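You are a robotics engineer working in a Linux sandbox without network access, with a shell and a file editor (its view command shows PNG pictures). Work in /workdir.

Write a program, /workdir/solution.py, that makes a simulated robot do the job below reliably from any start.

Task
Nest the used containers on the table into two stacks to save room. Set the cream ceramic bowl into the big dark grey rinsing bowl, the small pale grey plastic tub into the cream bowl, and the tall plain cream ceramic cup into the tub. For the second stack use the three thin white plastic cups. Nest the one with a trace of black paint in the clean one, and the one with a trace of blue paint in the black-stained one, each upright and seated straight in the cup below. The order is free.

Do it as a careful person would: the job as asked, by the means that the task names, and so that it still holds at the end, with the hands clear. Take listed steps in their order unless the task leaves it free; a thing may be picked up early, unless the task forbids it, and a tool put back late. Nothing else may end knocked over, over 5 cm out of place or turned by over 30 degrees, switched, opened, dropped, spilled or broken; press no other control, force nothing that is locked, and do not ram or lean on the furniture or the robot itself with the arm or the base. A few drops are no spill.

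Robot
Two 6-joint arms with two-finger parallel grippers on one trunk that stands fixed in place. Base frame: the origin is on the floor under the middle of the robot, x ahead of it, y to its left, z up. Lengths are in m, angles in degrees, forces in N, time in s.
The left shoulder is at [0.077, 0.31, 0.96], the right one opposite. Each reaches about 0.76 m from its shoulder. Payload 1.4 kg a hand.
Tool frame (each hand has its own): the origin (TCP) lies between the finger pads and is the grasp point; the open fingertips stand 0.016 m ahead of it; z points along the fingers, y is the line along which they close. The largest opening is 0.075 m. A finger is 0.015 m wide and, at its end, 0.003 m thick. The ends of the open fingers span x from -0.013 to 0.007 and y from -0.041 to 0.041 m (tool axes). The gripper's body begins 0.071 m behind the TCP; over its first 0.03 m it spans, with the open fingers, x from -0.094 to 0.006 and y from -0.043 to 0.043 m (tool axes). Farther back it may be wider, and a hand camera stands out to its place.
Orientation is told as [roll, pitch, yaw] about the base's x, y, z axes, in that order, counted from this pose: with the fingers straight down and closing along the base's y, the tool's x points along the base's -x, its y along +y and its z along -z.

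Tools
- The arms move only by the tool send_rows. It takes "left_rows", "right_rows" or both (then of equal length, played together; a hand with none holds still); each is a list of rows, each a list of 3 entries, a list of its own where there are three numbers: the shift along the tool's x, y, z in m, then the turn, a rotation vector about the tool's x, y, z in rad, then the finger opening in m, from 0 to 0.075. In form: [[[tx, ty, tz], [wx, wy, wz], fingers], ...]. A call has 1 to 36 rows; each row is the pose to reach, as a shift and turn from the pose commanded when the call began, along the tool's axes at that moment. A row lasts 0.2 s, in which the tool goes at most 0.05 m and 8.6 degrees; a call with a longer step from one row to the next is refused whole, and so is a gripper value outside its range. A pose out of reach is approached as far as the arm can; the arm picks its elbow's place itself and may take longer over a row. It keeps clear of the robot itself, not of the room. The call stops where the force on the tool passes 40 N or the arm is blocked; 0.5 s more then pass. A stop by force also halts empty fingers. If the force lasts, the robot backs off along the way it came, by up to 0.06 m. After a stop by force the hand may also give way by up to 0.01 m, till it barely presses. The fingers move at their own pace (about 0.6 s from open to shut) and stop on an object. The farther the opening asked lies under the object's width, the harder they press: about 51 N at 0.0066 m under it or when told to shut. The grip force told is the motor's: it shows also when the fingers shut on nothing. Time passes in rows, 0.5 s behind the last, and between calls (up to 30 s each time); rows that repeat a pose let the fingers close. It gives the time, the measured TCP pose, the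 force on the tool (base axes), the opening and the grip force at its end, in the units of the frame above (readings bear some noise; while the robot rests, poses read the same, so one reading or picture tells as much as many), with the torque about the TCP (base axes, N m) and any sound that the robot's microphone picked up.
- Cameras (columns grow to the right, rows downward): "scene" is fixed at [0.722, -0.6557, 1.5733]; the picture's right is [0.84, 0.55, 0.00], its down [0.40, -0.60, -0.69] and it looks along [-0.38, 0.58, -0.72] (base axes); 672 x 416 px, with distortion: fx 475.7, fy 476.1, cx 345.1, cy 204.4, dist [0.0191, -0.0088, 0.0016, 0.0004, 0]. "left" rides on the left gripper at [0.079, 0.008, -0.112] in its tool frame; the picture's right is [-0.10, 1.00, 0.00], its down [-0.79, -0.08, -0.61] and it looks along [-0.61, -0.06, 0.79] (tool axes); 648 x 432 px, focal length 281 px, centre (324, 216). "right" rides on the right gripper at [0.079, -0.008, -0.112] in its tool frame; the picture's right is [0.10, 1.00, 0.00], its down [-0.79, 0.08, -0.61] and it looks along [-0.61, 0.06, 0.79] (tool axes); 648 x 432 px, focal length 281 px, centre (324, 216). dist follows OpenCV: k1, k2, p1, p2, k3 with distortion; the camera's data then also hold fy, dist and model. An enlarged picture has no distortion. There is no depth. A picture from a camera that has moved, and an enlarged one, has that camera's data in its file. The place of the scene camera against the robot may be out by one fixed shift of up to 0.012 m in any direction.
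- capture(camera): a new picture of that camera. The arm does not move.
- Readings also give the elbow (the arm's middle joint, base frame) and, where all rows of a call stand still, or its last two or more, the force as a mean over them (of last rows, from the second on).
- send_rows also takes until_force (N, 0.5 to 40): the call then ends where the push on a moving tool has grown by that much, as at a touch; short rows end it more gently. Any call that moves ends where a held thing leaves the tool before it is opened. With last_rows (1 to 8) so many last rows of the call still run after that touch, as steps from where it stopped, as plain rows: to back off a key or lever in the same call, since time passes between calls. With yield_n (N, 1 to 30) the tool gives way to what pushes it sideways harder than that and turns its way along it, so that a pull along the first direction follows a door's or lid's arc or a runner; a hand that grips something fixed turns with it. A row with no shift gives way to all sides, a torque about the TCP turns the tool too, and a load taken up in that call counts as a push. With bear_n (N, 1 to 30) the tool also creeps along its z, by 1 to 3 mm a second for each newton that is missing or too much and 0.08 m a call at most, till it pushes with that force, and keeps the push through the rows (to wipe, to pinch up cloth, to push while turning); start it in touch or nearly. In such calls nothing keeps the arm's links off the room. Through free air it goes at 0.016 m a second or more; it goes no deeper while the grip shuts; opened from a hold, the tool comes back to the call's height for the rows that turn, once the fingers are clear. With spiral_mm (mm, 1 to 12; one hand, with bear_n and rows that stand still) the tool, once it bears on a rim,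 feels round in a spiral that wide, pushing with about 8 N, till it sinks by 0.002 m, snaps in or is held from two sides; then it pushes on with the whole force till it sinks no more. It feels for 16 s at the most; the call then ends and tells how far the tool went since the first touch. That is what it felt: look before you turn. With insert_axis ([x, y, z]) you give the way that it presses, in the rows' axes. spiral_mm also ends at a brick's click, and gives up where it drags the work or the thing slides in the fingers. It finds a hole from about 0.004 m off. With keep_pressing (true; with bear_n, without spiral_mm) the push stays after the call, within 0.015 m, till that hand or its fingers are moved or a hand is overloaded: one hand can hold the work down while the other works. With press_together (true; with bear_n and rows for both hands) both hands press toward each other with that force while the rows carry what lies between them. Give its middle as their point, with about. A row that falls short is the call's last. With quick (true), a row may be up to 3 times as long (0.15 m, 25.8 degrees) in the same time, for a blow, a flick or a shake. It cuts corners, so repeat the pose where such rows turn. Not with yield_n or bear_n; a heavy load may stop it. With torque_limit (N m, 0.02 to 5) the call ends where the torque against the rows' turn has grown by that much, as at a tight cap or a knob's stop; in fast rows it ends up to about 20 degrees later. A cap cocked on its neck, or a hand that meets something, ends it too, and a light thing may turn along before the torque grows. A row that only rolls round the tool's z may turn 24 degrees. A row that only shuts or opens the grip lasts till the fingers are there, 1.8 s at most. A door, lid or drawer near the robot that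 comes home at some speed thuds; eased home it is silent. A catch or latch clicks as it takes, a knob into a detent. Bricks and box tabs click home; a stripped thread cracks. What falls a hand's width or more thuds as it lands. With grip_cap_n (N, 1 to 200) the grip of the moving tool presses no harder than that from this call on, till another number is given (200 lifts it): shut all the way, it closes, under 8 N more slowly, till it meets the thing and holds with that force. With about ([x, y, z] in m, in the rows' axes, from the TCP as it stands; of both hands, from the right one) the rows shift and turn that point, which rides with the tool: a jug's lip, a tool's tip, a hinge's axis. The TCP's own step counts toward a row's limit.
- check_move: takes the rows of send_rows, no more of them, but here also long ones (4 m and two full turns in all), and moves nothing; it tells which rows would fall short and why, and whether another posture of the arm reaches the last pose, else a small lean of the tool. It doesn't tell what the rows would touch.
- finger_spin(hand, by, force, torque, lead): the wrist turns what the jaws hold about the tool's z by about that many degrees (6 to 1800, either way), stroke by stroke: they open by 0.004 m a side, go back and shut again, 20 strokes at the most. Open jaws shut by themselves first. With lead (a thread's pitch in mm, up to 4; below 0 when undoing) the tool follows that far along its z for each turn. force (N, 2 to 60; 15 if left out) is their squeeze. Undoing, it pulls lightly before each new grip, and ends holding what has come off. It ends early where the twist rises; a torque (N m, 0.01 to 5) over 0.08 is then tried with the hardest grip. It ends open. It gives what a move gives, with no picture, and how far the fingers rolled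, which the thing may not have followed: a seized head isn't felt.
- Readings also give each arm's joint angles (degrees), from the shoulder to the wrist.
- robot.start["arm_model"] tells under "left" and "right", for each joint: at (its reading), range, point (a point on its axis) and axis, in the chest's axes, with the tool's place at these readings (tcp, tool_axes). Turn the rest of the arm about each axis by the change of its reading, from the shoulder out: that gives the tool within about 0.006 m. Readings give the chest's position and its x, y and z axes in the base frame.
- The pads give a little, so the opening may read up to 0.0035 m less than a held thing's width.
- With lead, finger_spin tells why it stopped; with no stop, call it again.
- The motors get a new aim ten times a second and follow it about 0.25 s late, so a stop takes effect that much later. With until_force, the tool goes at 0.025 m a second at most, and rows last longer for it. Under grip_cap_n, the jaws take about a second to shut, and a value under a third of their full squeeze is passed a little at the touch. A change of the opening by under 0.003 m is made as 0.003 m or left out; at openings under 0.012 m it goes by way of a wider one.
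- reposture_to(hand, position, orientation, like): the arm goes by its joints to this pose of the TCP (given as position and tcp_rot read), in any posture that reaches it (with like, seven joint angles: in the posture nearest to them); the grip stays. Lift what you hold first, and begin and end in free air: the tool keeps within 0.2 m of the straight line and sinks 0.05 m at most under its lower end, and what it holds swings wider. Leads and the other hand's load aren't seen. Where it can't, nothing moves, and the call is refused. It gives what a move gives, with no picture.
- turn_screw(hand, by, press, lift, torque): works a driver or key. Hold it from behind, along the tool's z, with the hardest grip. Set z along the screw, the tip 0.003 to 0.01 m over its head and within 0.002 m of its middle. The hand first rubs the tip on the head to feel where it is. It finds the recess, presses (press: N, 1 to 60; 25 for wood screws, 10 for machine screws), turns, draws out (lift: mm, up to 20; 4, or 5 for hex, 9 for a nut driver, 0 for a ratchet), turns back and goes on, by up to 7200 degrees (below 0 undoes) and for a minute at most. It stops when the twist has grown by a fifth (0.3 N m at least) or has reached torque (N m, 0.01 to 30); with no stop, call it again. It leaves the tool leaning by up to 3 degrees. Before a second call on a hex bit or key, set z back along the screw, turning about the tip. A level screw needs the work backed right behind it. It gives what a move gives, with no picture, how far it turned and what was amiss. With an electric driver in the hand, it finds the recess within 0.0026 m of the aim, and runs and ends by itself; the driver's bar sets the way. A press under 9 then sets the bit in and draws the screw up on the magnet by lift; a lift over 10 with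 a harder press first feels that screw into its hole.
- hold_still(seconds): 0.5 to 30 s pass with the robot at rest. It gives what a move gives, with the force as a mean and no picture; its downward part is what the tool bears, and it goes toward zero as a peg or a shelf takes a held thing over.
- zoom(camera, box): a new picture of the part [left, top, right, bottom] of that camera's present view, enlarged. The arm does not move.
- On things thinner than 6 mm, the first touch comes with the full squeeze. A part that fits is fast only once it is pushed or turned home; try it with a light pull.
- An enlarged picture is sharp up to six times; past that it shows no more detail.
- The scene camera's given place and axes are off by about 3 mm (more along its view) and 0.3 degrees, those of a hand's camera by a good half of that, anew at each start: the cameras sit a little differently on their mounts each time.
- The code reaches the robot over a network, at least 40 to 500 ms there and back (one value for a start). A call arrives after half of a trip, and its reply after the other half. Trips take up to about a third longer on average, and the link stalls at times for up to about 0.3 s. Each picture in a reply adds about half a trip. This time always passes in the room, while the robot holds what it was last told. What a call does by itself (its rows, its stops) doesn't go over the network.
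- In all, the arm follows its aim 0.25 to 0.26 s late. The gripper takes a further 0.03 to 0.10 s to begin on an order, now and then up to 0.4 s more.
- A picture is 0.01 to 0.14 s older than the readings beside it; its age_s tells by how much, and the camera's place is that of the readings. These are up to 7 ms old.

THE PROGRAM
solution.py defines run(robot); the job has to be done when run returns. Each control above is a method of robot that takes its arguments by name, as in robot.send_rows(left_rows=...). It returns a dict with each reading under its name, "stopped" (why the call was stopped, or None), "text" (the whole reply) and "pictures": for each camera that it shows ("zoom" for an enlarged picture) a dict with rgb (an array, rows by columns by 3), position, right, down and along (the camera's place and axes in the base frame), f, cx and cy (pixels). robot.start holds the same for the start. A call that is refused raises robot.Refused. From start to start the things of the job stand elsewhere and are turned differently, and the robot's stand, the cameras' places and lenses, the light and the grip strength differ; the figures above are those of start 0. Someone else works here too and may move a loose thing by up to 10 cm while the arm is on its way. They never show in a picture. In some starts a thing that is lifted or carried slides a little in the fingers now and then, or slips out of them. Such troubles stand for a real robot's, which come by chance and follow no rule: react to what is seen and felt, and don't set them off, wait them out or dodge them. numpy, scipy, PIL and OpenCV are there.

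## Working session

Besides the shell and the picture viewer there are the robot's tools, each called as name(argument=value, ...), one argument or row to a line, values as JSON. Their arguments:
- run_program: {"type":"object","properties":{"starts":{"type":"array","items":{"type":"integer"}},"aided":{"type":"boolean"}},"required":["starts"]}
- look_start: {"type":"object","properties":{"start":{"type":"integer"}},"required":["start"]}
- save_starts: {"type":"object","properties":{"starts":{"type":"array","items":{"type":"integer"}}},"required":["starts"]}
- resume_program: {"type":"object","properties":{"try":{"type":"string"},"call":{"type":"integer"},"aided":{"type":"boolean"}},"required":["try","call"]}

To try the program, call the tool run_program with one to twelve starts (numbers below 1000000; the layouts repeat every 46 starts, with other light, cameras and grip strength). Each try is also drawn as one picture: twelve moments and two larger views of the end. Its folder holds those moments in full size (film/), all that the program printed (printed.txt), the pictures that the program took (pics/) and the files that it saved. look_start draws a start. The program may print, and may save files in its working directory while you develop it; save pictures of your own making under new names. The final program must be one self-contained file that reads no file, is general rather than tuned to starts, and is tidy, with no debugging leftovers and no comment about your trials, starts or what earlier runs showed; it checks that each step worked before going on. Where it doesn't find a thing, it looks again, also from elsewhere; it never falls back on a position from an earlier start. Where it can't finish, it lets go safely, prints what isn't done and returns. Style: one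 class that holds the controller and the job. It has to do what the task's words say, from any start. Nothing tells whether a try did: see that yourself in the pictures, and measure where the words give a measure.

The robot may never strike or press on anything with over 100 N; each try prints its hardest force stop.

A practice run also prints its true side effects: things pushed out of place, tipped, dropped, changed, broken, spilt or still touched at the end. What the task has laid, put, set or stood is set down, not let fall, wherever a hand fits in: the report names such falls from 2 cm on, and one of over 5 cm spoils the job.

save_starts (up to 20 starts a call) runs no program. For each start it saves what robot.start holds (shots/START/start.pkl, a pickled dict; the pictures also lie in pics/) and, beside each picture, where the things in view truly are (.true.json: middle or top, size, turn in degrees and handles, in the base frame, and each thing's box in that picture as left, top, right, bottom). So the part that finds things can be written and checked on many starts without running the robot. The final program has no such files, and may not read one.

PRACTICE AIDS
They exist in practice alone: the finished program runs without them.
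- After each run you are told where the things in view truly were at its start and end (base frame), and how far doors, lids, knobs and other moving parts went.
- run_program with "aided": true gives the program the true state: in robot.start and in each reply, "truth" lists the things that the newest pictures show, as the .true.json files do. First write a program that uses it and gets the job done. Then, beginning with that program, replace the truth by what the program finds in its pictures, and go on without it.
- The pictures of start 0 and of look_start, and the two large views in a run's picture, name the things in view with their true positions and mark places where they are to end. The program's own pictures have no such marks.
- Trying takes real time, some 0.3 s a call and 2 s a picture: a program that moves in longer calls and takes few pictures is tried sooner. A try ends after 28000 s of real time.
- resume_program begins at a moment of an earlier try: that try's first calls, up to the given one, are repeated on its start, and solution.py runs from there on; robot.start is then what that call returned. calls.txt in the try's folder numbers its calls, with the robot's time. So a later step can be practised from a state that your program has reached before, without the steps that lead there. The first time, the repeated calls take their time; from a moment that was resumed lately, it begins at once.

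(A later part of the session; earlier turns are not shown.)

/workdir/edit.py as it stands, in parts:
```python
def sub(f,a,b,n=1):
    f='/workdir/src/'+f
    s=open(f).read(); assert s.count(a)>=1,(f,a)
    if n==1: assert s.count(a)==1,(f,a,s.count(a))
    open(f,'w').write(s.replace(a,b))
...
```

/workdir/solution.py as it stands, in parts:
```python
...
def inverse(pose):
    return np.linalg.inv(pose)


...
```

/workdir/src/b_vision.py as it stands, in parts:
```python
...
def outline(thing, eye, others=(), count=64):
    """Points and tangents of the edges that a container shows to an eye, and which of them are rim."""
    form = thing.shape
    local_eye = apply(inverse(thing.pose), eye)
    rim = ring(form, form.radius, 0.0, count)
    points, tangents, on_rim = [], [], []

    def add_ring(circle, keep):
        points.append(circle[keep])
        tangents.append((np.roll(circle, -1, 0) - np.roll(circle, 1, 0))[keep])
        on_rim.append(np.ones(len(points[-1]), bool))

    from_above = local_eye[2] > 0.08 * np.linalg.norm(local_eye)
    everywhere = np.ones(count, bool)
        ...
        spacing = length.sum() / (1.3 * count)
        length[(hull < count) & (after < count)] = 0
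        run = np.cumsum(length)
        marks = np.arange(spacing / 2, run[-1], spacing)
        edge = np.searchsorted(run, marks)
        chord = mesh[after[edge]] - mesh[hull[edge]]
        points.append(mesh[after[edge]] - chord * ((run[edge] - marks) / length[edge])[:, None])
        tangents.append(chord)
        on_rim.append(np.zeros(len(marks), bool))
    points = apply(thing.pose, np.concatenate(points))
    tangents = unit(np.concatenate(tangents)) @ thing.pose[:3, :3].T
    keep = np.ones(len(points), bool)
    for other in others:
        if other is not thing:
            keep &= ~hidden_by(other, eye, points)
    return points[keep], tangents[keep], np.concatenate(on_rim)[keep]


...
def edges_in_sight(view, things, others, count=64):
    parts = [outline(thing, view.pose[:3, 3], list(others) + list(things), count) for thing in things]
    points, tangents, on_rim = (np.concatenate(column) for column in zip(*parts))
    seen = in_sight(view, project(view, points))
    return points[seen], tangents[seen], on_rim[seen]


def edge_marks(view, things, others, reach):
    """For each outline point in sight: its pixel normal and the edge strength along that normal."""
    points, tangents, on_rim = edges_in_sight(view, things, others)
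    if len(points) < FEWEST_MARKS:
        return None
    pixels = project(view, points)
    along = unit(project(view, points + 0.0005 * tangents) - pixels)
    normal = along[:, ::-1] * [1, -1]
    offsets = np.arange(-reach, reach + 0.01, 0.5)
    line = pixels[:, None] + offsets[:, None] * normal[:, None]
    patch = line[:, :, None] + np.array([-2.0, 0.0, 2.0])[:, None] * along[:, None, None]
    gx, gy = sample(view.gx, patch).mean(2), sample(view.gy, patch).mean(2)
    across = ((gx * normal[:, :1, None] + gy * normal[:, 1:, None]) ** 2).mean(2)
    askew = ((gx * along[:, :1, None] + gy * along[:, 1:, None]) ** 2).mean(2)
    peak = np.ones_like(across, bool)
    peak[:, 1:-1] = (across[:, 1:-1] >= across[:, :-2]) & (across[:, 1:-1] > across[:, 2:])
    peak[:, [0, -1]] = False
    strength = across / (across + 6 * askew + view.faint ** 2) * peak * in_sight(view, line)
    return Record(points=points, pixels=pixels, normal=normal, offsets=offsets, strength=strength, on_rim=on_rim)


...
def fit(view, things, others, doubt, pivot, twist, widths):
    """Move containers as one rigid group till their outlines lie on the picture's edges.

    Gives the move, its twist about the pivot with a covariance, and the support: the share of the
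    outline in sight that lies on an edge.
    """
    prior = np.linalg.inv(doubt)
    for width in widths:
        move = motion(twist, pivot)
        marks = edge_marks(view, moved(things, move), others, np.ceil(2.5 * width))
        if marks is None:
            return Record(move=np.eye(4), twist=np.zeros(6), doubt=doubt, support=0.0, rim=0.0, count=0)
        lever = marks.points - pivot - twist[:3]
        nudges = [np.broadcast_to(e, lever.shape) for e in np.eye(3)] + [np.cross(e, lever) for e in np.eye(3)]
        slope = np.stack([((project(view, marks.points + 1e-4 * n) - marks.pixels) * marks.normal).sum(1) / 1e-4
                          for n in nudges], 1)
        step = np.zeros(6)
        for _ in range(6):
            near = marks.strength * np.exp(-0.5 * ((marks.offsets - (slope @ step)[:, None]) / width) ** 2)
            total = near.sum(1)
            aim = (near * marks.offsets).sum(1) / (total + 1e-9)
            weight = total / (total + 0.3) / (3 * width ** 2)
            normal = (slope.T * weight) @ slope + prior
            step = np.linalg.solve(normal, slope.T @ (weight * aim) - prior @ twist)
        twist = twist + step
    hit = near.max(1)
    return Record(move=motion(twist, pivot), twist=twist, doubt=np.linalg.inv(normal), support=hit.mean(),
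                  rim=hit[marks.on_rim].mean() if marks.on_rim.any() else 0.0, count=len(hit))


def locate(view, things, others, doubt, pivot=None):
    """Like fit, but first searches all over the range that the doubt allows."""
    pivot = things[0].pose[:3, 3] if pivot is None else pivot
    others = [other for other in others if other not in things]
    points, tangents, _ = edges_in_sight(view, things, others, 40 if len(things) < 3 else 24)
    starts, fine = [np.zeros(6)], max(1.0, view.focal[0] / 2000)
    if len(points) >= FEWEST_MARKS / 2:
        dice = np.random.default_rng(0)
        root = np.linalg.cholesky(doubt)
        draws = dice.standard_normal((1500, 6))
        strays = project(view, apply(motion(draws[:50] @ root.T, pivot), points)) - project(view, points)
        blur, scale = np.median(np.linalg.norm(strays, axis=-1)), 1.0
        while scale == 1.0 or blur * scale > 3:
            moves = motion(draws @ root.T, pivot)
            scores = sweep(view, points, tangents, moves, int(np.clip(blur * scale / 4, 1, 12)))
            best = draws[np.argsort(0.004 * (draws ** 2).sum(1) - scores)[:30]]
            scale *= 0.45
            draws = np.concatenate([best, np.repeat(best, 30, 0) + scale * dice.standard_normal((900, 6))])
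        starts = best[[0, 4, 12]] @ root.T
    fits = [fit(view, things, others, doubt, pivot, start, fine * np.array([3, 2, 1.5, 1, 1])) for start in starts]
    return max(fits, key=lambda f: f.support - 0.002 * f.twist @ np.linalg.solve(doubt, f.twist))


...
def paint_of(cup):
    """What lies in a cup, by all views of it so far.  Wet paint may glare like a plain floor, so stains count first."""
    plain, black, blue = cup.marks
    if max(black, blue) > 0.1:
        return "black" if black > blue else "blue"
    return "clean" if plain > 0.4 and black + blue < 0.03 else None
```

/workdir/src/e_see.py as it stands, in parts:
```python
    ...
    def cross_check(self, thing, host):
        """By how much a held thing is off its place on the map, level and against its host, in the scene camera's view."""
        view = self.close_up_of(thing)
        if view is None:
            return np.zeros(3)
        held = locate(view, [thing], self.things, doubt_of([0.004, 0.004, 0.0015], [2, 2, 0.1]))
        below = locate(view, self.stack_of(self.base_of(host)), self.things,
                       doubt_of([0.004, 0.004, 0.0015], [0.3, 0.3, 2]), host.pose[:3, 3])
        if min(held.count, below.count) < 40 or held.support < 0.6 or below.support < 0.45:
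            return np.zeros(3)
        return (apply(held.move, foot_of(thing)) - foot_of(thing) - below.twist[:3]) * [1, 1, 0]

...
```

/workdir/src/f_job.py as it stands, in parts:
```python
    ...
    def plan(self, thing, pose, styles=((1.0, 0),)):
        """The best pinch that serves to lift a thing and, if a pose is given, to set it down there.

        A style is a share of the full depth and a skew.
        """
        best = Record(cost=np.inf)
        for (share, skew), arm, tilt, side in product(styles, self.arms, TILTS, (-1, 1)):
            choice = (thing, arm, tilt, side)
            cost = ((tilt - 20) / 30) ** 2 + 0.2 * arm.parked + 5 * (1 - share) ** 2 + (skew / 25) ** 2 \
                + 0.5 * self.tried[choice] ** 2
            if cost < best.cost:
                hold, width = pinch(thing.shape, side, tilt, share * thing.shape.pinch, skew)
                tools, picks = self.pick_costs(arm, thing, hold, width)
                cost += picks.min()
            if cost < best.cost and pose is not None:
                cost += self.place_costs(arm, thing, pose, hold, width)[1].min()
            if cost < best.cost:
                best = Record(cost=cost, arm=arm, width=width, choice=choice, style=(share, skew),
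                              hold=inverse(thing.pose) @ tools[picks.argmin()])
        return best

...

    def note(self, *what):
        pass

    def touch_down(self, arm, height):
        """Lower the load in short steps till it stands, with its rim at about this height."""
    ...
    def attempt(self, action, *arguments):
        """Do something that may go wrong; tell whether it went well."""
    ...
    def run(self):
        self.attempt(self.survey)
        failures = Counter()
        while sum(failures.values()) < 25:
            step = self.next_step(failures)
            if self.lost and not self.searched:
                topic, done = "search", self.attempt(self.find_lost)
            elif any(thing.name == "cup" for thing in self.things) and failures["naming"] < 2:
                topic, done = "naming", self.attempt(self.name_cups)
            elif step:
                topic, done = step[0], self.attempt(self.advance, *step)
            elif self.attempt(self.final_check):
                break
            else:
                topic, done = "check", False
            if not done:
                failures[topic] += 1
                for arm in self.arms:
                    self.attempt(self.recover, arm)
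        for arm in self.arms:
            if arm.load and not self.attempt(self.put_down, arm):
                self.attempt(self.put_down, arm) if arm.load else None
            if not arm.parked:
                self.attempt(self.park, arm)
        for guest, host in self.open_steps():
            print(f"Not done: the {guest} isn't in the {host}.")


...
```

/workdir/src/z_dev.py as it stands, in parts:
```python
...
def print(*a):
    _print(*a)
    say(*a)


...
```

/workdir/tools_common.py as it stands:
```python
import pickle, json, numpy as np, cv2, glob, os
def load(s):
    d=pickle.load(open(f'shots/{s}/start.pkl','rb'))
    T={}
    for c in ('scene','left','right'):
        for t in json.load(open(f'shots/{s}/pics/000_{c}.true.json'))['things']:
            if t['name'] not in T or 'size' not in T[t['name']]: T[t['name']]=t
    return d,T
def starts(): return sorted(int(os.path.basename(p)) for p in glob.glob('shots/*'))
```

```bash
cd /workdir && cat src/z_dev.py build.sh edit.py exp_drop.py; ls runs | tail -30
```

```text
# ============================================================================================ DEV HARNESS
import pickle, traceback, time, inspect
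np.set_printoptions(suppress=True, linewidth=200, precision=1)
ROLE = {'blank bowl': 'bowl', 'grey rinsing bowl': 'basin', 'shard tub': 'tub', 'blank cup': 'mug',
        'black paint cup': 'black cup', 'mixing cup': 'clean cup', 'blue paint cup': 'blue cup'}


MOVES = []
LOG = open('log.txt', 'w')
_print = print


def say(*a):
    _print(*a, file=LOG)
    LOG.flush()


def print(*a):
    _print(*a)
    say(*a)


class Tap:
    def __init__(self, robot):
        self.robot, self.start, self.Refused, self.calls = robot, robot.start, robot.Refused, 0
        self.truth, self.picture = {}, None

    def __getattr__(self, name):
        def call(**kw):
            self.calls += 1
            reply = getattr(self.robot, name)(**kw)
            for t in reply.get('truth') or []:
                if t['name'] in ROLE and 'size' in t:
                    self.truth[ROLE[t['name']]] = (self.calls, t)
            if reply.get('pictures'):
                self.picture = list(reply['pictures'].values())[0]
            if name == 'send_rows':
                MOVES.append((self.calls, kw, {k: v for k, v in reply.items() if k not in ('pictures', 'truth')}))
                extra = [l for l in reply['text'].split('\n') if any(w in l.lower() for w in ('reach', 'sound', 'heard', 'thud', 'slid', 'left the', 'blocked'))]
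                if reply['stopped'] or extra:
                    say('   !! call', self.calls, reply['stopped'], [e for e in extra if e != reply['stopped']])
            return reply
        return call


class Dev(Nester):
    shots = 0
    log = []
    told = {}

    def note(self, what, arm, values):
        say('       ', 'c%d' % self.robot.calls, what, np.array(values) * 1000, 'F', np.round(self.last[arm.hand + '_force']))

    def regain(self, stack):
        print('  regain c%d' % self.robot.calls, [t.name for t in stack], np.round(stack[0].pose[:3, 3] * 1000), 'lean %.0f' % lean_of(stack[0].pose)) if self.whole_scene is not None and stack[0].name != 'cup' and self.arms[0].tied + self.arms[1].tied else None
        Nester.regain(self, stack)

    def recover(self, arm):
        if arm.hand == 'left':
            print('  at c%d t%.0f' % (self.robot.calls, self.last['clock']))
        Nester.recover(self, arm)

    def touch_down(self, arm, height):
        thing = arm.load
        host = min(self.standing_things(), key=lambda t: apart(t, thing) - 0.01 * t.pose[2, 3])
        T = self.robot.truth
        if thing.name in T and host.name in T:
            say('   REL', thing.name, 'truth', np.array(T[thing.name][1]['centre'][:2]) * 1000 - np.array(T[host.name][1]['centre'][:2]) * 1000)
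        Nester.touch_down(self, arm, height)

    def where(self):
        return next((f.function + ':' + str(f.lineno) for f in inspect.stack()[2:] if f.function not in ('look', 'where', 'confirm', 'look_from')), '')

    def truth_line(self):
        out = []
        for t in self.things:
            if t.name in self.robot.truth and self.robot.truth[t.name][0] == self.robot.calls:
                x = self.robot.truth[t.name][1]
                now = (x['centre'], x['tilt'])
                if self.told.setdefault(t.name, now) != now:
                    self.told[t.name] = now
                    out.append('%s@%s z%.3f t%d y%d' % (t.name.split()[0], np.array(x['centre'][:2]) * 1000, x['centre'][2] - x['size'][2] / 2, x['tilt'], x['yaw']))
        return ' '.join(out)

    def draw(self, view, label):
        im = np.ascontiguousarray(view.rgb[:, :, ::-1].astype(np.uint8))
        im[view.clear == 0] = (im[view.clear == 0] * 0.8 + np.array([40, 0, 0])).astype(np.uint8)
        for t in self.things:
            p, _, _ = outline(t, view.pose[:3, 3], self.things)
            px = project(view, p)
            for x, y in px[in_sight(view, px)]:
                cv2.circle(im, (int(round(x)), int(round(y))), 1, (0, 0, 255) if t not in [a.load for a in self.arms] else (0, 200, 0), -1)
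        cv2.putText(im, label, (4, 425), 0, 0.5, (0, 255, 255), 1)
        cv2.imwrite('v%03d.jpg' % self.robot.calls, im)

    def look(self, arm):
        before = self.tool(arm)
        grip = arm.grip
        state = dict(things=[(t.kind, t.name, t.pose.copy(), t.host and t.host.name) for t in self.things], load=arm.load and arm.load.name, grip=arm.grip, error=arm.error.copy(), doubt=arm.doubt.copy(), seen_at=arm.seen_at, mount=arm.mount, tied=arm.tied)
        view = Nester.look(self, arm)
        change = twist_between(before, self.tool(arm))
        line = 'c%d t%.0f %s %s sup%.2f/%d d%s %s' % (self.robot.calls, self.last['clock'], arm.hand[0], self.where(), view.result.support, view.result.count, change[:3] * 1000, np.degrees(change[3:]))
        line += ' w%.1f g%.0f F%s' % (self.width(arm) * 1000, self.last[arm.hand + '_grip_force'], np.round(self.last[arm.hand + '_force']))
        if arm.load:
            g = twist_between(grip, arm.grip)
            line += ' | grip%.2f/%d %s %s lean%.1f z%.4f' % (view.grip_result.support, view.grip_result.count, g[:3] * 1000, np.degrees(g[3:]), lean_of(arm.load.pose), arm.load.pose[2, 3] - arm.load.shape.height)
        say(line, self.truth_line())
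        self.draw(view, line[:40])
        self.log.append(dict(call=self.robot.calls, hand=arm.hand, picture=self.robot.picture, last={k: v for k, v in self.last.items() if k != 'pictures'}, state=state, truth=dict(self.robot.truth)))
        return view

    def check_place(self, view, thing):
        before = thing.pose
        ok = Nester.check_place(self, view, thing)
        r = view.place_result
        say('     place', thing.name, ok, '%.2f/%d' % (r.support, r.count), twist_between(before, thing.pose)[:3] * 1000)
        return ok

    def plan(self, thing, host, *a, **k):
        p = Nester.plan(self, thing, host, *a, **k)
        say('PLAN', thing.name, host is not None, np.isfinite(p.cost) and (p.arm.hand, *p.choice[2:], p.style, round(float(p.cost), 2)))
        return p

    def survey(self):
        Nester.survey(self)
        say('SURVEY dz%.1f' % (self.scene_shift[2] * 1000), [(t.kind, np.round(t.marks, 2).tolist() if t.kind == 'cup' else '', np.round(t.pose[:2, 3] * 1000).tolist()) for t in self.things])
        self.draw(self.whole_scene, 'survey')


def run(robot):
    dev = Dev(Tap(robot))
    try:
        dev.run()
    except Exception:
        say(traceback.format_exc())
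        print('CRASH', traceback.format_exc().split('\n')[-2])
    print('END', [(t.name.split()[0], round(float(lean_of(t.pose)), 1)) for t in dev.things if t.host], 'truth', [(k.split()[0], v[1]['tilt']) for k, v in dev.robot.truth.items() if v[1]['tilt']])
    print('END t%.0f calls %d cpu %.0f' % (dev.last['clock'], dev.robot.calls, time.process_time()))
    pickle.dump(({k: v for k, v in robot.start.items() if k not in ('pictures', 'truth')}, MOVES), open('moves.pkl', 'wb'))
    pickle.dump(dev.log, open('log.pkl', 'wb'))
#!/bin/bash
cd /workdir
if [ "$1" = final ]; then cat src/[a-y]_*.py > solution.py; else cat src/[a-z]_*.py > solution.py; fi
python3 -c "import ast;ast.parse(open('solution.py').read())" && wc -l solution.py
def sub(f,a,b,n=1):
    f='/workdir/src/'+f
    s=open(f).read(); assert s.count(a)>=1,(f,a)
    if n==1: assert s.count(a)==1,(f,a,s.count(a))
    open(f,'w').write(s.replace(a,b))
def between(f,a,b,new):
    f='/workdir/src/'+f
    s=open(f).read(); assert s.count(a)==1,(f,a,s.count(a)); i=s.index(a); j=s.index(b,i+1) if b else len(s)
    open(f,'w').write(s[:i]+new+s[j:])


class Drop(Dev):
    def sync(self):
        for arm in self.arms:
            self.park(arm)
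        self.robot.capture(camera='scene')

    def run(self):
        self.survey()
        if self.lost:
            self.find_lost()
        self.name_cups()
        rng = np.random.default_rng(int(abs(self.last['right_position'][0]) * 1e4))
        for name in ['black cup', 'blue cup', 'clean cup', 'mug', 'tub'] * 2:
            thing = next((t for t in self.things if t.name == name), None)
            if thing is None:
                continue
            try:
                plan = self.plan(thing, None)
                arm = plan.arm
                if not arm.tied:
                    self.tie(arm)
                    plan = self.plan(thing, None)
                self.grasp(plan, thing)
                self.rise(arm, 0.035)
                h = rng.uniform(0.03, 0.08)
                tool = self.tool(arm)
                way = self.within_reach(arm, blend(tool, shifted(tool, h * UP), np.linspace(0.2, 1, 5)))
                rows = [[s[:3, 3].tolist(), turn_of(s[:3, :3]).tolist(), 0.0 if k < 3 else self.width(arm) + 0.006] for k, s in enumerate(inverse(self.reading(arm)) @ self.as_read(arm, way))]
                self.last = self.robot.send_rows(**{arm.hand + '_rows': rows})
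                arm.load, arm.opening = None, 0.04
                self.last = self.robot.hold_still(seconds=1.5)
                self.take_route(arm, self.stand_back(arm, self.tool(arm)))
                self.robot.capture(camera=arm.hand)
                self.robot.capture(camera='scene')
                t = self.robot.truth[name][1]
                print('DROP', name, 'from %.0f' % (1000 * (h + 0.035)), 'tilt', t['tilt'], 'moved', np.round(1000 * (t['centre'][:2] - arm.origin[:2, 3])), 'z', t['centre'][2], 'c', self.robot.calls)
                if t['tilt'] > 10:
                    self.things.remove(thing)
                else:
                    thing.pose = frame([*t['centre'][:2], TABLE + thing.shape.height])
                    thing.pose[:2, 3] += arm.origin[:2, 3] - self.first[name] if False else 0
                    self.things.remove(thing); self.lost.append([thing]); self.find_lost(); thing.name = name
            except Setback as trouble:
                print('setback', trouble)
                for arm in self.arms:
                    self.attempt(self.recover, arm)
                    if arm.load: self.attempt(self.put_down, arm)


Dev = Drop
016_start16
016_start17
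016_start18
016_start19
016_start4
016_start52
016_start53
017_start14
018_start11
018_start12
018_start13
018_start15
019_start13
019_start14
019_start16
019_start19
019_start53
020_start16
020_start52
020_start53
020_start54
020_start60
021_start46
021_start47
021_start48
021_start49
021_start50
022_start11
022_start18
022_start4
```

```bash
cd /workdir && cp -r src src_bak_0633 && python3 - <<'EOF'
from edit import *
import re
for f in ('e_see.py','f_job.py'):
    p='/workdir/src/'+f
    L=open(p).read().split('\n')
    out=[]
    for l in L:
        if re.match(r'\s+self\.note\(',l) or re.match(r'\s+view\.\w*result = ',l):
            l+='  # DEV'
        out.append(l)
    open(p,'w').write('\n'.join(out))
sub('f_job.py','''    def note(self, *what):
        pass

''','')
sub('f_job.py',''', choice=choice, style=(share, skew),
                              hold=inverse(thing.pose) @ tools[picks.argmin()])''',''', choice=choice,
                              hold=inverse(thing.pose) @ tools[picks.argmin()])''')
sub('z_dev.py','*p.choice[2:], p.style, ','*p.choice[2:], ')
sub('f_job.py','''            if arm.load and not self.attempt(self.put_down, arm):
                self.attempt(self.put_down, arm) if arm.load else None
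''','''            for _ in range(2):
                if arm.load:
                    self.attempt(self.put_down, arm)
''')
sub('e_see.py','''"""By how much a held thing is off its place on the map, level and against its host, in the scene camera's view."""''',
'''"""How far the scene camera sees a held thing off its place on the map, level and against its host."""''')
sub('b_vision.py','''"""What lies in a cup, by all views of it so far.  Wet paint may glare like a plain floor, so stains count first."""''',
'''"""What lies in a cup, by all views so far.  Wet paint may glare like a plain floor, so stains count first."""''')
# drop the unused rim share
sub('b_vision.py','''"""Points and tangents of the edges that a container shows to an eye, and which of them are rim."""''','''"""Points and tangents of the edges that a container shows to an eye."""''')
sub('b_vision.py','points, tangents, on_rim = [], [], []','points, tangents = [], []')
sub('b_vision.py','        on_rim.append(np.ones(len(points[-1]), bool))\n','')
sub('b_vision.py','        on_rim.append(np.zeros(len(marks), bool))\n','')
sub('b_vision.py','return points[keep], tangents[keep], np.concatenate(on_rim)[keep]','return points[keep], tangents[keep]')
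sub('b_vision.py','points, tangents, on_rim = (np.concatenate(column) for column in zip(*parts))','points, tangents = (np.concatenate(column) for column in zip(*parts))')
sub('b_vision.py','return points[seen], tangents[seen], on_rim[seen]','return points[seen], tangents[seen]')
sub('b_vision.py','points, tangents, on_rim = edges_in_sight(view, things, others)','points, tangents = edges_in_sight(view, things, others)')
sub('b_vision.py',', strength=strength, on_rim=on_rim)',', strength=strength)')
sub('b_vision.py','support=0.0, rim=0.0, count=0)','support=0.0, count=0)')
sub('b_vision.py','''support=hit.mean(),
                  rim=hit[marks.on_rim].mean() if marks.on_rim.any() else 0.0, count=len(hit))''','''support=hit.mean(),
                  count=len(hit))''')
sub('b_vision.py','points, tangents, _ = edges_in_sight(','points, tangents = edges_in_sight(')
sub('z_dev.py','p, _, _ = outline(','p, _ = outline(')
EOF
cat > build.sh <<'EOF'
#!/bin/bash
cd /workdir
if [ "$1" = final ]; then cat src/[a-y]_*.py | grep -v '# DEV$' > solution.py; else cat src/[a-z]_*.py > solution.py; fi
python3 -c "import ast;ast.parse(open('solution.py').read())" && wc -l solution.py
EOF
./build.sh final; awk 'length>120{print FILENAME": "FNR}' solution.py; grep -n "on_rim\|\.note(\|_result\|\.result" solution.py; python3 -m pyflakes solution.py 2>&1 | head
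```

```text
1572 solution.py
python3.13: No module named pyflakes
```

run_program(
  starts=[51,55,56,57,58],
)

```text
start 51: the program ran to its end; ended at 289 s after 239 calls; force stops 0; side effects: none; picture: runs/023_start51/film.png
truly, at the start (base frame, m): blank bowl middle [0.422, 0.262, 0.778], turned 104.0 degrees; grey rinsing bowl middle [0.51, 0.0, 0.782], turned -90.0 degrees; shard tub middle [0.58, 0.2, 0.78], turned -90.0 degrees; blank cup middle [0.677, -0.015, 0.795], turned 180.0 degrees; black paint cup middle [0.433, -0.216, 0.778], turned -33.0 degrees; mixing cup middle [0.552, -0.187, 0.778], turned 149.0 degrees; blue paint cup middle [0.525, -0.334, 0.778], turned -82.0 degrees
truly, at the end (base frame, m): blank bowl middle [0.51, -0.004, 0.79], turned 76.0 degrees; grey rinsing bowl middle [0.51, 0.0, 0.782], turned -90.0 degrees; shard tub middle [0.511, -0.005, 0.807], turned -90.0 degrees; blank cup middle [0.51, -0.005, 0.826], turned 158.0 degrees; black paint cup middle [0.553, -0.19, 0.809], turned -31.0 degrees; mixing cup middle [0.553, -0.189, 0.778], turned 148.0 degrees; blue paint cup middle [0.553, -0.19, 0.841], turned -60.0 degrees; blank tile middle [0.45, -0.65, 0.754], turned -90.0 degrees
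truly, parts that move: lilac turntable turns from 0 (shut) to 360 (open) degrees: -0 at the start, -0 to -0 on the way, -0 at the end; kitchen scale tare button slides from 0 (shut) to 2 (open) mm: -0 at the start, -0 to -0 on the way, -0 at the end

start 55: the program ran to its end; ended at 326 s after 254 calls; force stops 0; side effects: none; picture: runs/023_start55/film.png
truly, at the start (base frame, m): blank bowl middle [0.472, 0.407, 0.778], turned -106.0 degrees; grey rinsing bowl middle [0.51, 0.05, 0.782], turned -90.0 degrees; shard tub middle [0.58, 0.25, 0.78], turned -90.0 degrees; blank cup middle [0.749, -0.167, 0.795], turned -3.0 degrees; black paint cup middle [0.414, -0.139, 0.778], turned -40.0 degrees; mixing cup middle [0.571, -0.123, 0.778], turned -113.0 degrees; blue paint cup middle [0.489, -0.318, 0.778], turned 175.0 degrees; kitchen scale tare button middle [0.668, 0.219, 0.769], slid to -0.0 (shut 0.0, open 0.002)
truly, at the end (base frame, m): blank bowl middle [0.51, 0.053, 0.79], turned -151.0 degrees; grey rinsing bowl middle [0.51, 0.049, 0.782], turned -90.0 degrees; shard tub middle [0.512, 0.052, 0.807], turned -116.0 degrees; blank cup middle [0.51, 0.052, 0.826], turned 14.0 degrees; black paint cup middle [0.574, -0.122, 0.809], turned -40.0 degrees; mixing cup middle [0.574, -0.122, 0.778], turned -114.0 degrees; blue paint cup middle [0.573, -0.122, 0.84], turned -147.0 degrees; blank tile middle [0.45, -0.6, 0.754], turned -90.0 degrees
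truly, parts that move: kitchen scale tare button slides from 0 (shut) to 2 (open) mm: -0 at the start, -0 to -0 on the way, -0 at the end; lilac turntable turns from 0 (shut) to 360 (open) degrees: -0 at the start, -0 to -0 on the way, -0 at the end

start 56: the program ran to its end; ended at 324 s after 237 calls; force stops 0; side effects: none; picture: runs/023_start56/film.png
truly, at the start (base frame, m): blank bowl middle [0.426, 0.282, 0.778], turned -179.0 degrees; grey rinsing bowl middle [0.498, -0.018, 0.782], turned 7.0 degrees; shard tub middle [0.58, 0.2, 0.78], turned -90.0 degrees; blank cup middle [0.711, -0.02, 0.795], turned -38.0 degrees; black paint cup middle [0.358, -0.287, 0.778], turned 4.0 degrees; mixing cup middle [0.377, -0.196, 0.778], turned 92.0 degrees; blue paint cup middle [0.483, -0.359, 0.778], turned 30.0 degrees
truly, at the end (base frame, m): blank bowl middle [0.496, -0.018, 0.789], turned 143.0 degrees; grey rinsing bowl middle [0.497, -0.018, 0.782], turned 6.0 degrees; shard tub middle [0.495, -0.017, 0.807], turned -148.0 degrees; blank cup middle [0.497, -0.018, 0.825], turned -47.0 degrees; black paint cup middle [0.381, -0.194, 0.809], turned 23.0 degrees; mixing cup middle [0.38, -0.194, 0.778], turned 93.0 degrees; blue paint cup middle [0.381, -0.194, 0.841], turned 55.0 degrees; blank tile middle [0.45, -0.65, 0.754], turned -90.0 degrees
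truly, parts that move: kitchen scale tare button slides from 0 (shut) to 2 (open) mm: -0 at the start, -0 to -0 on the way, -0 at the end; lilac turntable turns from 0 (shut) to 360 (open) degrees: -0 at the start, -0 to -0 on the way, -0 at the end
Setback: the bowl is no longer where it was.

start 57: the program ran to its end; ended at 285 s after 230 calls; force stops 0; side effects: none; picture: runs/023_start57/film.png
truly, at the start (base frame, m): blank bowl middle [0.331, 0.035, 0.778], turned -6.0 degrees; grey rinsing bowl middle [0.343, -0.203, 0.782], turned -20.0 degrees; shard tub middle [0.48, 0.0, 0.78], turned -90.0 degrees; blank cup middle [0.7, -0.367, 0.795], turned 16.0 degrees; black paint cup middle [0.247, -0.485, 0.778], turned -24.0 degrees; mixing cup middle [0.474, -0.422, 0.778], turned 43.0 degrees; blue paint cup middle [0.454, -0.563, 0.778], turned -162.0 degrees; rubber stamp middle [0.57, 0.28, 0.789], turned -90.0 degrees
truly, at the end (base frame, m): blank bowl middle [0.348, -0.201, 0.786], turned -23.0 degrees; grey rinsing bowl middle [0.346, -0.201, 0.782], turned -21.0 degrees; shard tub middle [0.347, -0.201, 0.803], turned -105.0 degrees; blank cup middle [0.347, -0.201, 0.822], turned 37.0 degrees; black paint cup middle [0.476, -0.42, 0.81], turned 4.0 degrees; mixing cup middle [0.476, -0.42, 0.778], turned 44.0 degrees; blue paint cup middle [0.476, -0.421, 0.841], turned -144.0 degrees
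truly, parts that move: kitchen scale tare button slides from 0 (shut) to 2 (open) mm: -0 at the start, -0 to -0 on the way, -0 at the end; lilac turntable turns from 0 (shut) to 360 (open) degrees: -0 at the start, -0 to -0 on the way, -0 at the end

start 58: the program ran to its end; ended at 362 s after 236 calls; force stops 0; side effects: none; picture: runs/023_start58/film.png
truly, at the start (base frame, m): blank bowl middle [0.428, 0.361, 0.778], turned 8.0 degrees; grey rinsing bowl middle [0.443, -0.007, 0.782], turned 28.0 degrees; shard tub middle [0.58, 0.2, 0.78], turned -90.0 degrees; blank cup middle [0.702, -0.022, 0.795], turned 176.0 degrees; black paint cup middle [0.385, -0.353, 0.778], turned 61.0 degrees; mixing cup middle [0.404, -0.23, 0.778], turned 36.0 degrees; blue paint cup middle [0.566, -0.31, 0.778], turned -80.0 degrees
truly, at the end (base frame, m): blank bowl middle [0.451, -0.005, 0.785], turned -23.0 degrees; grey rinsing bowl middle [0.45, -0.005, 0.782], turned 29.0 degrees; shard tub middle [0.451, -0.005, 0.802], turned -121.0 degrees; blank cup middle [0.451, -0.005, 0.821], turned -166.0 degrees; black paint cup middle [0.409, -0.229, 0.809], turned 76.0 degrees; mixing cup middle [0.409, -0.229, 0.778], turned 35.0 degrees; blue paint cup middle [0.409, -0.229, 0.841], turned -72.0 degrees; blank tile middle [0.45, -0.65, 0.754], turned -90.0 degrees
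truly, parts that move: lilac turntable turns from 0 (shut) to 360 (open) degrees: -0 at the start, -0 to -0 on the way, -0 at the end; kitchen scale tare button slides from 0 (shut) to 2 (open) mm: -0 at the start, -0 to -0 on the way, -0 at the end
```

View /workdir/runs/023_start58/film.png

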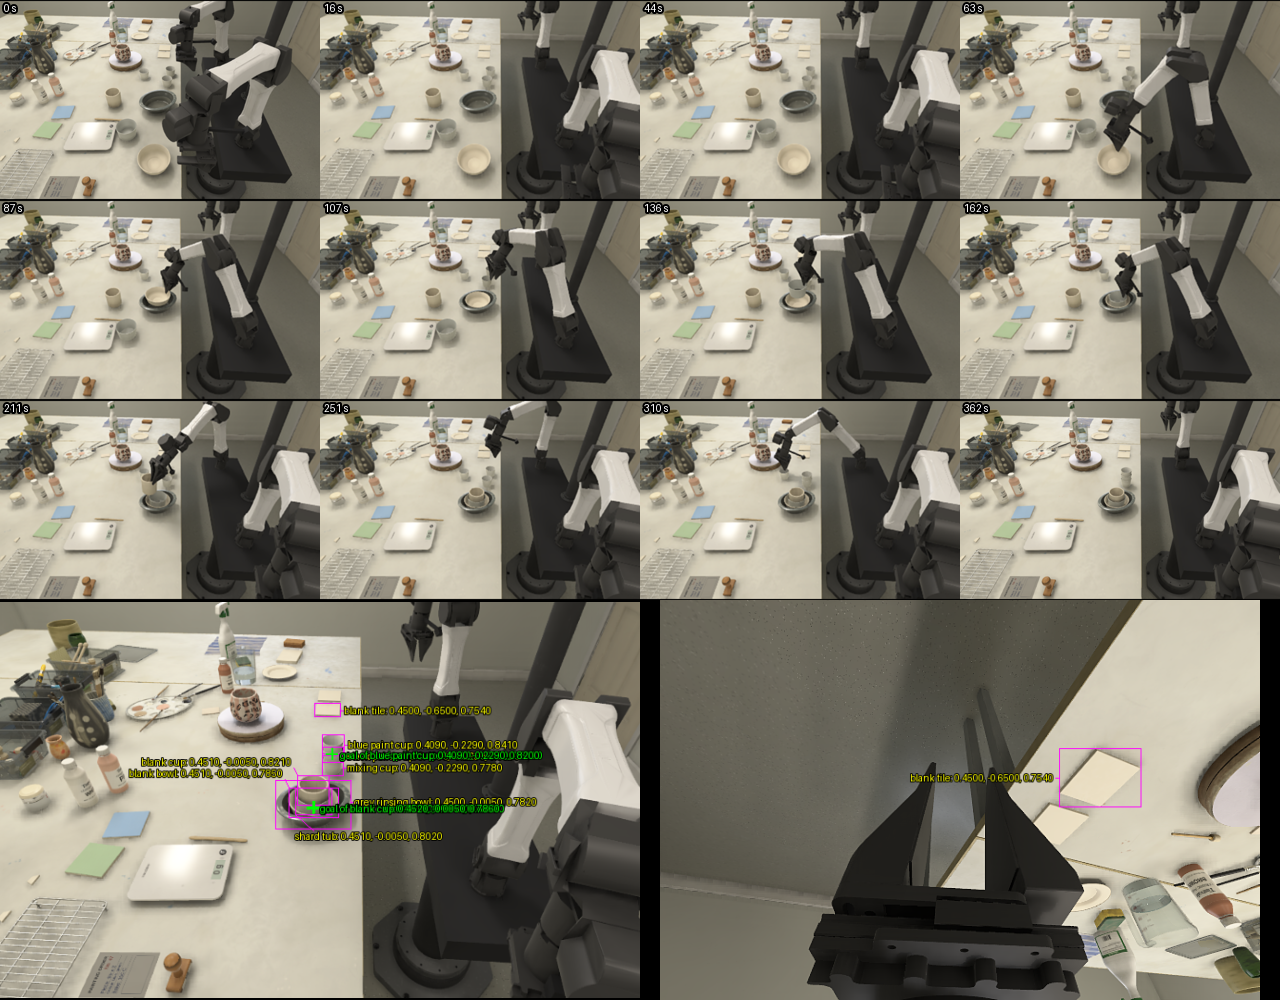

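```bash
cd /workdir && cp solution.py final_v1.py && ls runs/023_start58 runs/023_start58/film; tail -5 runs/023_start58/calls.txt
```

```text
runs/023_start58:
calls.txt
film
film.png
pics
printed.txt
solution.py

runs/023_start58/film:
00_0s.png
01_16s.png
02_44s.png
03_63s.png
04_87s.png
05_107s.png
06_136s.png
07_162s.png
08_211s.png
09_251s.png
10_310s.png
11_362s.png
232 355.8 s send_rows
233 359.3 s send_rows
234 360.5 s send_rows
235 360.8 s zoom
236 361.7 s zoom
```

```bash
cd /workdir && for s in 4 11 18; do ls runs/022_start$s/pics | grep png | tail -22 | tr '\n' ' '; echo; grep DROP runs/022_start$s/printed.txt; done; cat dev.py mont.py | head -60; python3 -c "
import pickle
s=pickle.load(open('shots/0/start.pkl','rb'));print(s['arm_model']['left']['range'])"
```

```text
157_right.png 166_right.png 167_scene.png 168_right.png 172_right.png 175_right.png 179_right.png 187_right.png 188_scene.png 189_right.png 193_right.png 197_right.png 202_right.png 212_right.png 213_scene.png 214_right.png 221_left.png 224_left.png 227_left.png 236_left.png 237_scene.png 238_left.png 
DROP black cup from 85 tilt 0 moved [  6. -16.] z 0.778 c 35
DROP blue cup from 109 tilt 0 moved [-5.  1.] z 0.778 c 55
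DROP clean cup from 69 tilt 0 moved [-2. 36.] z 0.778 c 77
DROP mug from 66 tilt 88 moved [84. 37.] z 0.791 c 98
DROP tub from 110 tilt 0 moved [ 6. -5.] z 0.78 c 121
DROP black cup from 88 tilt 0 moved [-22.  12.] z 0.778 c 142
DROP blue cup from 89 tilt 0 moved [  3. -14.] z 0.778 c 161
DROP clean cup from 77 tilt 0 moved [ 11. -23.] z 0.778 c 184
DROP tub from 90 tilt 0 moved [-24. -13.] z 0.78 c 206
137_right.png 138_zoom.png 139_zoom.png 140_right.png 145_right.png 148_right.png 151_right.png 159_right.png 160_scene.png 161_right.png 165_right.png 168_right.png 172_right.png 181_right.png 182_scene.png 183_right.png 187_right.png 190_right.png 194_right.png 204_right.png 205_scene.png 206_right.png 
DROP black cup from 115 tilt 0 moved [-11.  -5.] z 0.778 c 42
DROP blue cup from 76 tilt 0 moved [-22. -17.] z 0.778 c 63
DROP mug from 82 tilt 88 moved [-18. -97.] z 0.791 c 91
DROP tub from 89 tilt 0 moved [-0. -4.] z 0.78 c 110
DROP black cup from 83 tilt 0 moved [ 4. 13.] z 0.778 c 136
DROP blue cup from 106 tilt 0 moved [-13.   4.] z 0.778 c 156
DROP tub from 69 tilt 0 moved [-20.  12.] z 0.78 c 177
169_right.png 178_right.png 179_scene.png 180_right.png 184_right.png 187_right.png 191_right.png 199_right.png 200_scene.png 201_right.png 204_right.png 208_right.png 213_right.png 223_right.png 224_scene.png 225_right.png 231_left.png 235_left.png 238_left.png 246_left.png 247_scene.png 248_left.png 
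DROP black cup from 75 tilt 0 moved [19. -8.] z 0.778 c 39
DROP blue cup from 92 tilt 0 moved [  6. -11.] z 0.778 c 62
DROP clean cup from 80 tilt 0 moved [ 21. -39.] z 0.778 c 83
DROP mug from 91 tilt 88 moved [50. 73.] z 0.791 c 105
DROP tub from 92 tilt 0 moved [ 14. -14.] z 0.78 c 128
DROP black cup from 79 tilt 0 moved [19. -5.] z 0.778 c 151
DROP blue cup from 107 tilt 0 moved [-4. -6.] z 0.778 c 170
DROP clean cup from 68 tilt 0 moved [-9. 19.] z 0.778 c 192
DROP tub from 89 tilt 0 moved [ 0. -0.] z 0.78 c 213
import sys,glob,json,os,pickle,time
sys.path.insert(0,'/workdir')
exec(''.join(open(f).read() for f in sorted(glob.glob('/workdir/src/[a-y]_*.py'))),globals())
from tools_common import load, starts
from mont import mont
np.set_printoptions(suppress=True,linewidth=200,precision=4)
KIND={'blank bowl':'bowl','grey rinsing bowl':'basin','shard tub':'tub','blank cup':'mug','black paint cup':'cup','mixing cup':'cup','blue paint cup':'cup'}
def true_bodies(T):
    out={}
    for n,k in KIND.items():
        if n in T:
            t=T[n]; out[n]=body(k,frame([*t['centre'][:2],t['foot_top_z'][0]+SHAPES[k].height],turn(UP*np.radians(t['yaw']))))
    return out
def pic(f):
    f=f[:-4] if f.endswith('.png') else f
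    c=json.load(open(f+'.json')); c={k:(np.array(v) if isinstance(v,list) else v) for k,v in c.items()}
    c['rgb']=cv2.imread(f+'.png')[:,:,::-1].copy(); return c
def draw(view,things,col=(0,0,255),im=None,others=()):
    im=np.ascontiguousarray(view.rgb[:,:,::-1].astype(np.uint8)) if im is None else im
    for t in things:
        p,_,_=outline(t,view.pose[:3,3],list(things)+list(others)); px=project(view,p); px=px[in_sight(view,px)]
        for x,y in px: cv2.circle(im,(int(round(x)),int(round(y))),1 if view.focal[0]>700 else 0,col,-1)
    return im
def rd(last,h): return frame(last[h+'_position'],Rotation.from_euler('xyz',last[h+'_tcp_rot'],degrees=True).as_matrix()@TOOL_DOWN)
def jac(start,h,q):
    m=start['arm_model'][h]; T=np.eye(4); cols=[]; Ts=[]
    for k in (0,1,3,4,5,6):
        ax=T[:3,:3]@np.array(m['axis'][k]); pt=apply(T,np.array(m['point'][k])); cols.append((ax,pt))
        T=motion(np.r_[0,0,0,ax*np.radians(q[k]-m['at'][k])],pt)@T
    p=apply(T,np.array(m['tcp']))
    return np.array([np.r_[np.cross(a,p-c),a] for a,c in cols]).T
def true_cam(v,bs,tool,rng=6):
    best=None
    for yaw in (-4,-2,0,2,4):
        m=motion(np.r_[0,0,0,0,0,np.radians(yaw)],tool[:3,3])
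        parts=[outline(body(b.kind,m@b.pose),v.pose[:3,3],count=32) for b in bs]; p=np.concatenate([x[0] for x in parts]); tg=np.concatenate([x[1] for x in parts])
        ok=in_sight(v,project(v,p)); p,tg=p[ok],tg[ok]
        if len(p)<10: continue
        for a in np.arange(-rng,rng+.1,1.5):
          for b in np.arange(-rng,rng+.1,1.5):
            m2=motion(np.r_[0,0,0,np.radians([a,b,0])],tool[:3,3])
            sh=box_points([-.012,-.006,0,.006,.012],[-.012,-.006,0,.006,.012],[-.008,0,.008])
            sc=sweep(v,apply(m2,p),tg,sh,4)
            if best is None or sc.max()>best[0]: best=(sc.max(),np.r_[sh[sc.argmax()],np.radians([a,b,yaw])])
    return fit(v,bs,np.array([.01,.01,.01,4,4,4]),twist=best[1],pivot=tool[:3,3],widths=(8,6,5,4,3,2,1.5,1,1))
import sys, cv2, numpy as np
def mont(files, out, cols=2, scale=1.0, label=True):
    ims=[]
    for f in files:
        im=cv2.imread(f) if isinstance(f,str) else f
        im=cv2.resize(im,(int(672*scale),int(432*scale)),interpolation=cv2.INTER_AREA) if False else im
        c=np.zeros((432,672,3),np.uint8); h,w=im.shape[:2]
        if h>432 or w>672:
            k=min(432/h,672/w); im=cv2.resize(im,None,fx=k,fy=k,interpolation=cv2.INTER_AREA); h,w=im.shape[:2]
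        c[:h,:w]=im
        if scale!=1: c=cv2.resize(c,None,fx=scale,fy=scale,interpolation=cv2.INTER_AREA)
        if label and isinstance(f,str): cv2.putText(c,'/'.join(f.split('/')[-3:]).replace('/pics','')[-34:],(3,14),0,0.45,(0,255,255),1)
        ims.append(c)
    while len(ims)%cols: ims.append(np.zeros_like(ims[0]))
    cv2.imwrite(out,np.vstack([np.hstack(ims[i:i+cols]) for i in range(0,len(ims),cols)]))
[[-148.0, 173.0], [-88.0, 118.0], [0.0, 0.0], [2.0, 175.0], [-88.0, 88.0], [2.0, 178.0], [-118.0, 118.0]]
```

```bash
cd /workdir && ls runs/022_start4/pics | grep png | sed -n 18,34p | tr '\n' ' '; echo; ls runs/022_start11/pics | grep png | sed -n 18,40p | tr '\n' ' '; echo;  ls runs/022_start18/pics | grep png | sed -n 20,40p | tr '\n' ' '; echo; ls runs/022_start4/pics | head -30 | tr '\n' ' '
```

```text
042_scene.png 043_right.png 048_right.png 051_right.png 055_right.png 065_right.png 066_scene.png 067_right.png 071_right.png 076_right.png 080_right.png 091_right.png 092_scene.png 093_right.png 098_right.png 101_right.png 106_right.png 
029_right.png 034_right.png 037_right.png 041_right.png 050_right.png 051_scene.png 052_right.png 057_right.png 060_right.png 064_right.png 075_right.png 076_scene.png 077_right.png 079_right.png 083_right.png 084_zoom.png 091_right.png 094_right.png 097_right.png 109_right.png 110_scene.png 113_right.png 117_right.png 
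049_right.png 054_right.png 061_right.png 066_right.png 075_right.png 076_scene.png 077_right.png 082_right.png 085_right.png 090_right.png 100_right.png 101_scene.png 102_right.png 106_right.png 110_right.png 115_right.png 126_right.png 127_scene.png 132_left.png 135_left.png 140_left.png 
000_left.json 000_left.png 000_right.json 000_right.png 000_scene.json 000_scene.png 005_scene.json 005_scene.png 006_zoom.json 006_zoom.png 008_zoom.json 008_zoom.png 009_zoom.json 009_zoom.png 010_zoom.json 010_zoom.png 011_zoom.json 011_zoom.png 012_zoom.json 012_zoom.png 013_zoom.json 013_zoom.png 016_right.json 016_right.png 019_right.json 019_right.png 024_right.json 024_right.png 028_right.json 028_right.png 
```

```bash
cd /workdir && python3 mont.py pics/m.png 3 0.75 runs/022_start4/pics/{091_right,092_scene,117_scene}.png runs/022_start11/pics/{109_right,110_scene,084_zoom}.png runs/022_start18/pics/{126_right,127_scene}.png 2>&1 | tail -1; ls runs/022_start4/pics | grep scene.png | tr '\n' ' '
```

```text
000_scene.png 005_scene.png 042_scene.png 066_scene.png 092_scene.png 117_scene.png 144_scene.png 167_scene.png 188_scene.png 213_scene.png 237_scene.png 
```

View /workdir/pics/m.png

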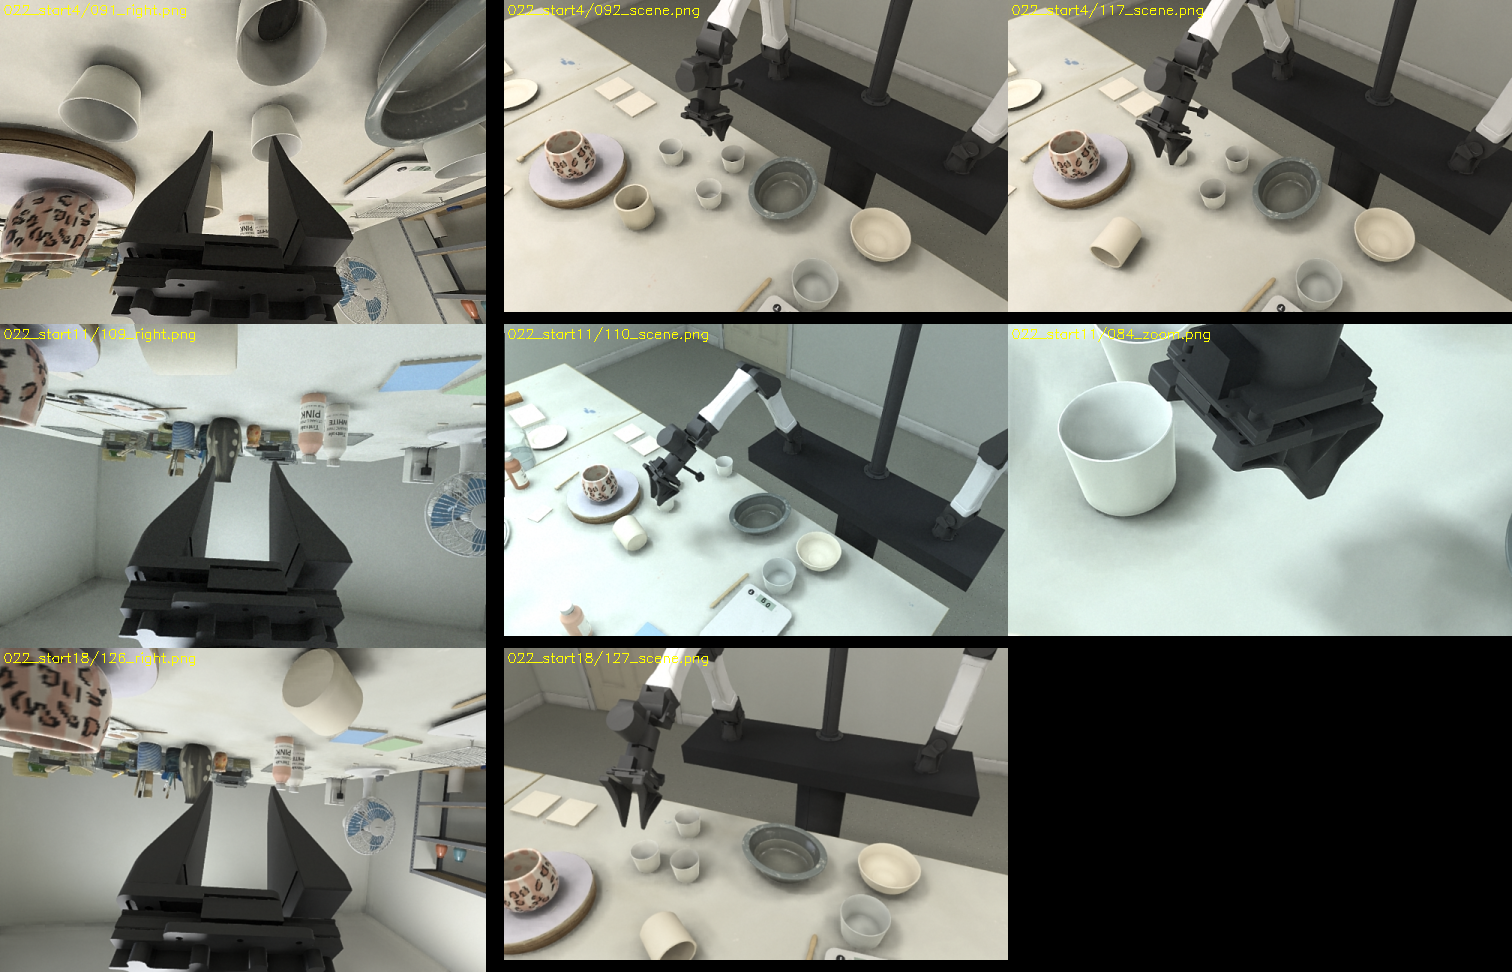

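```bash
cd /workdir && ./build.sh
```

```text
1724 solution.py
```

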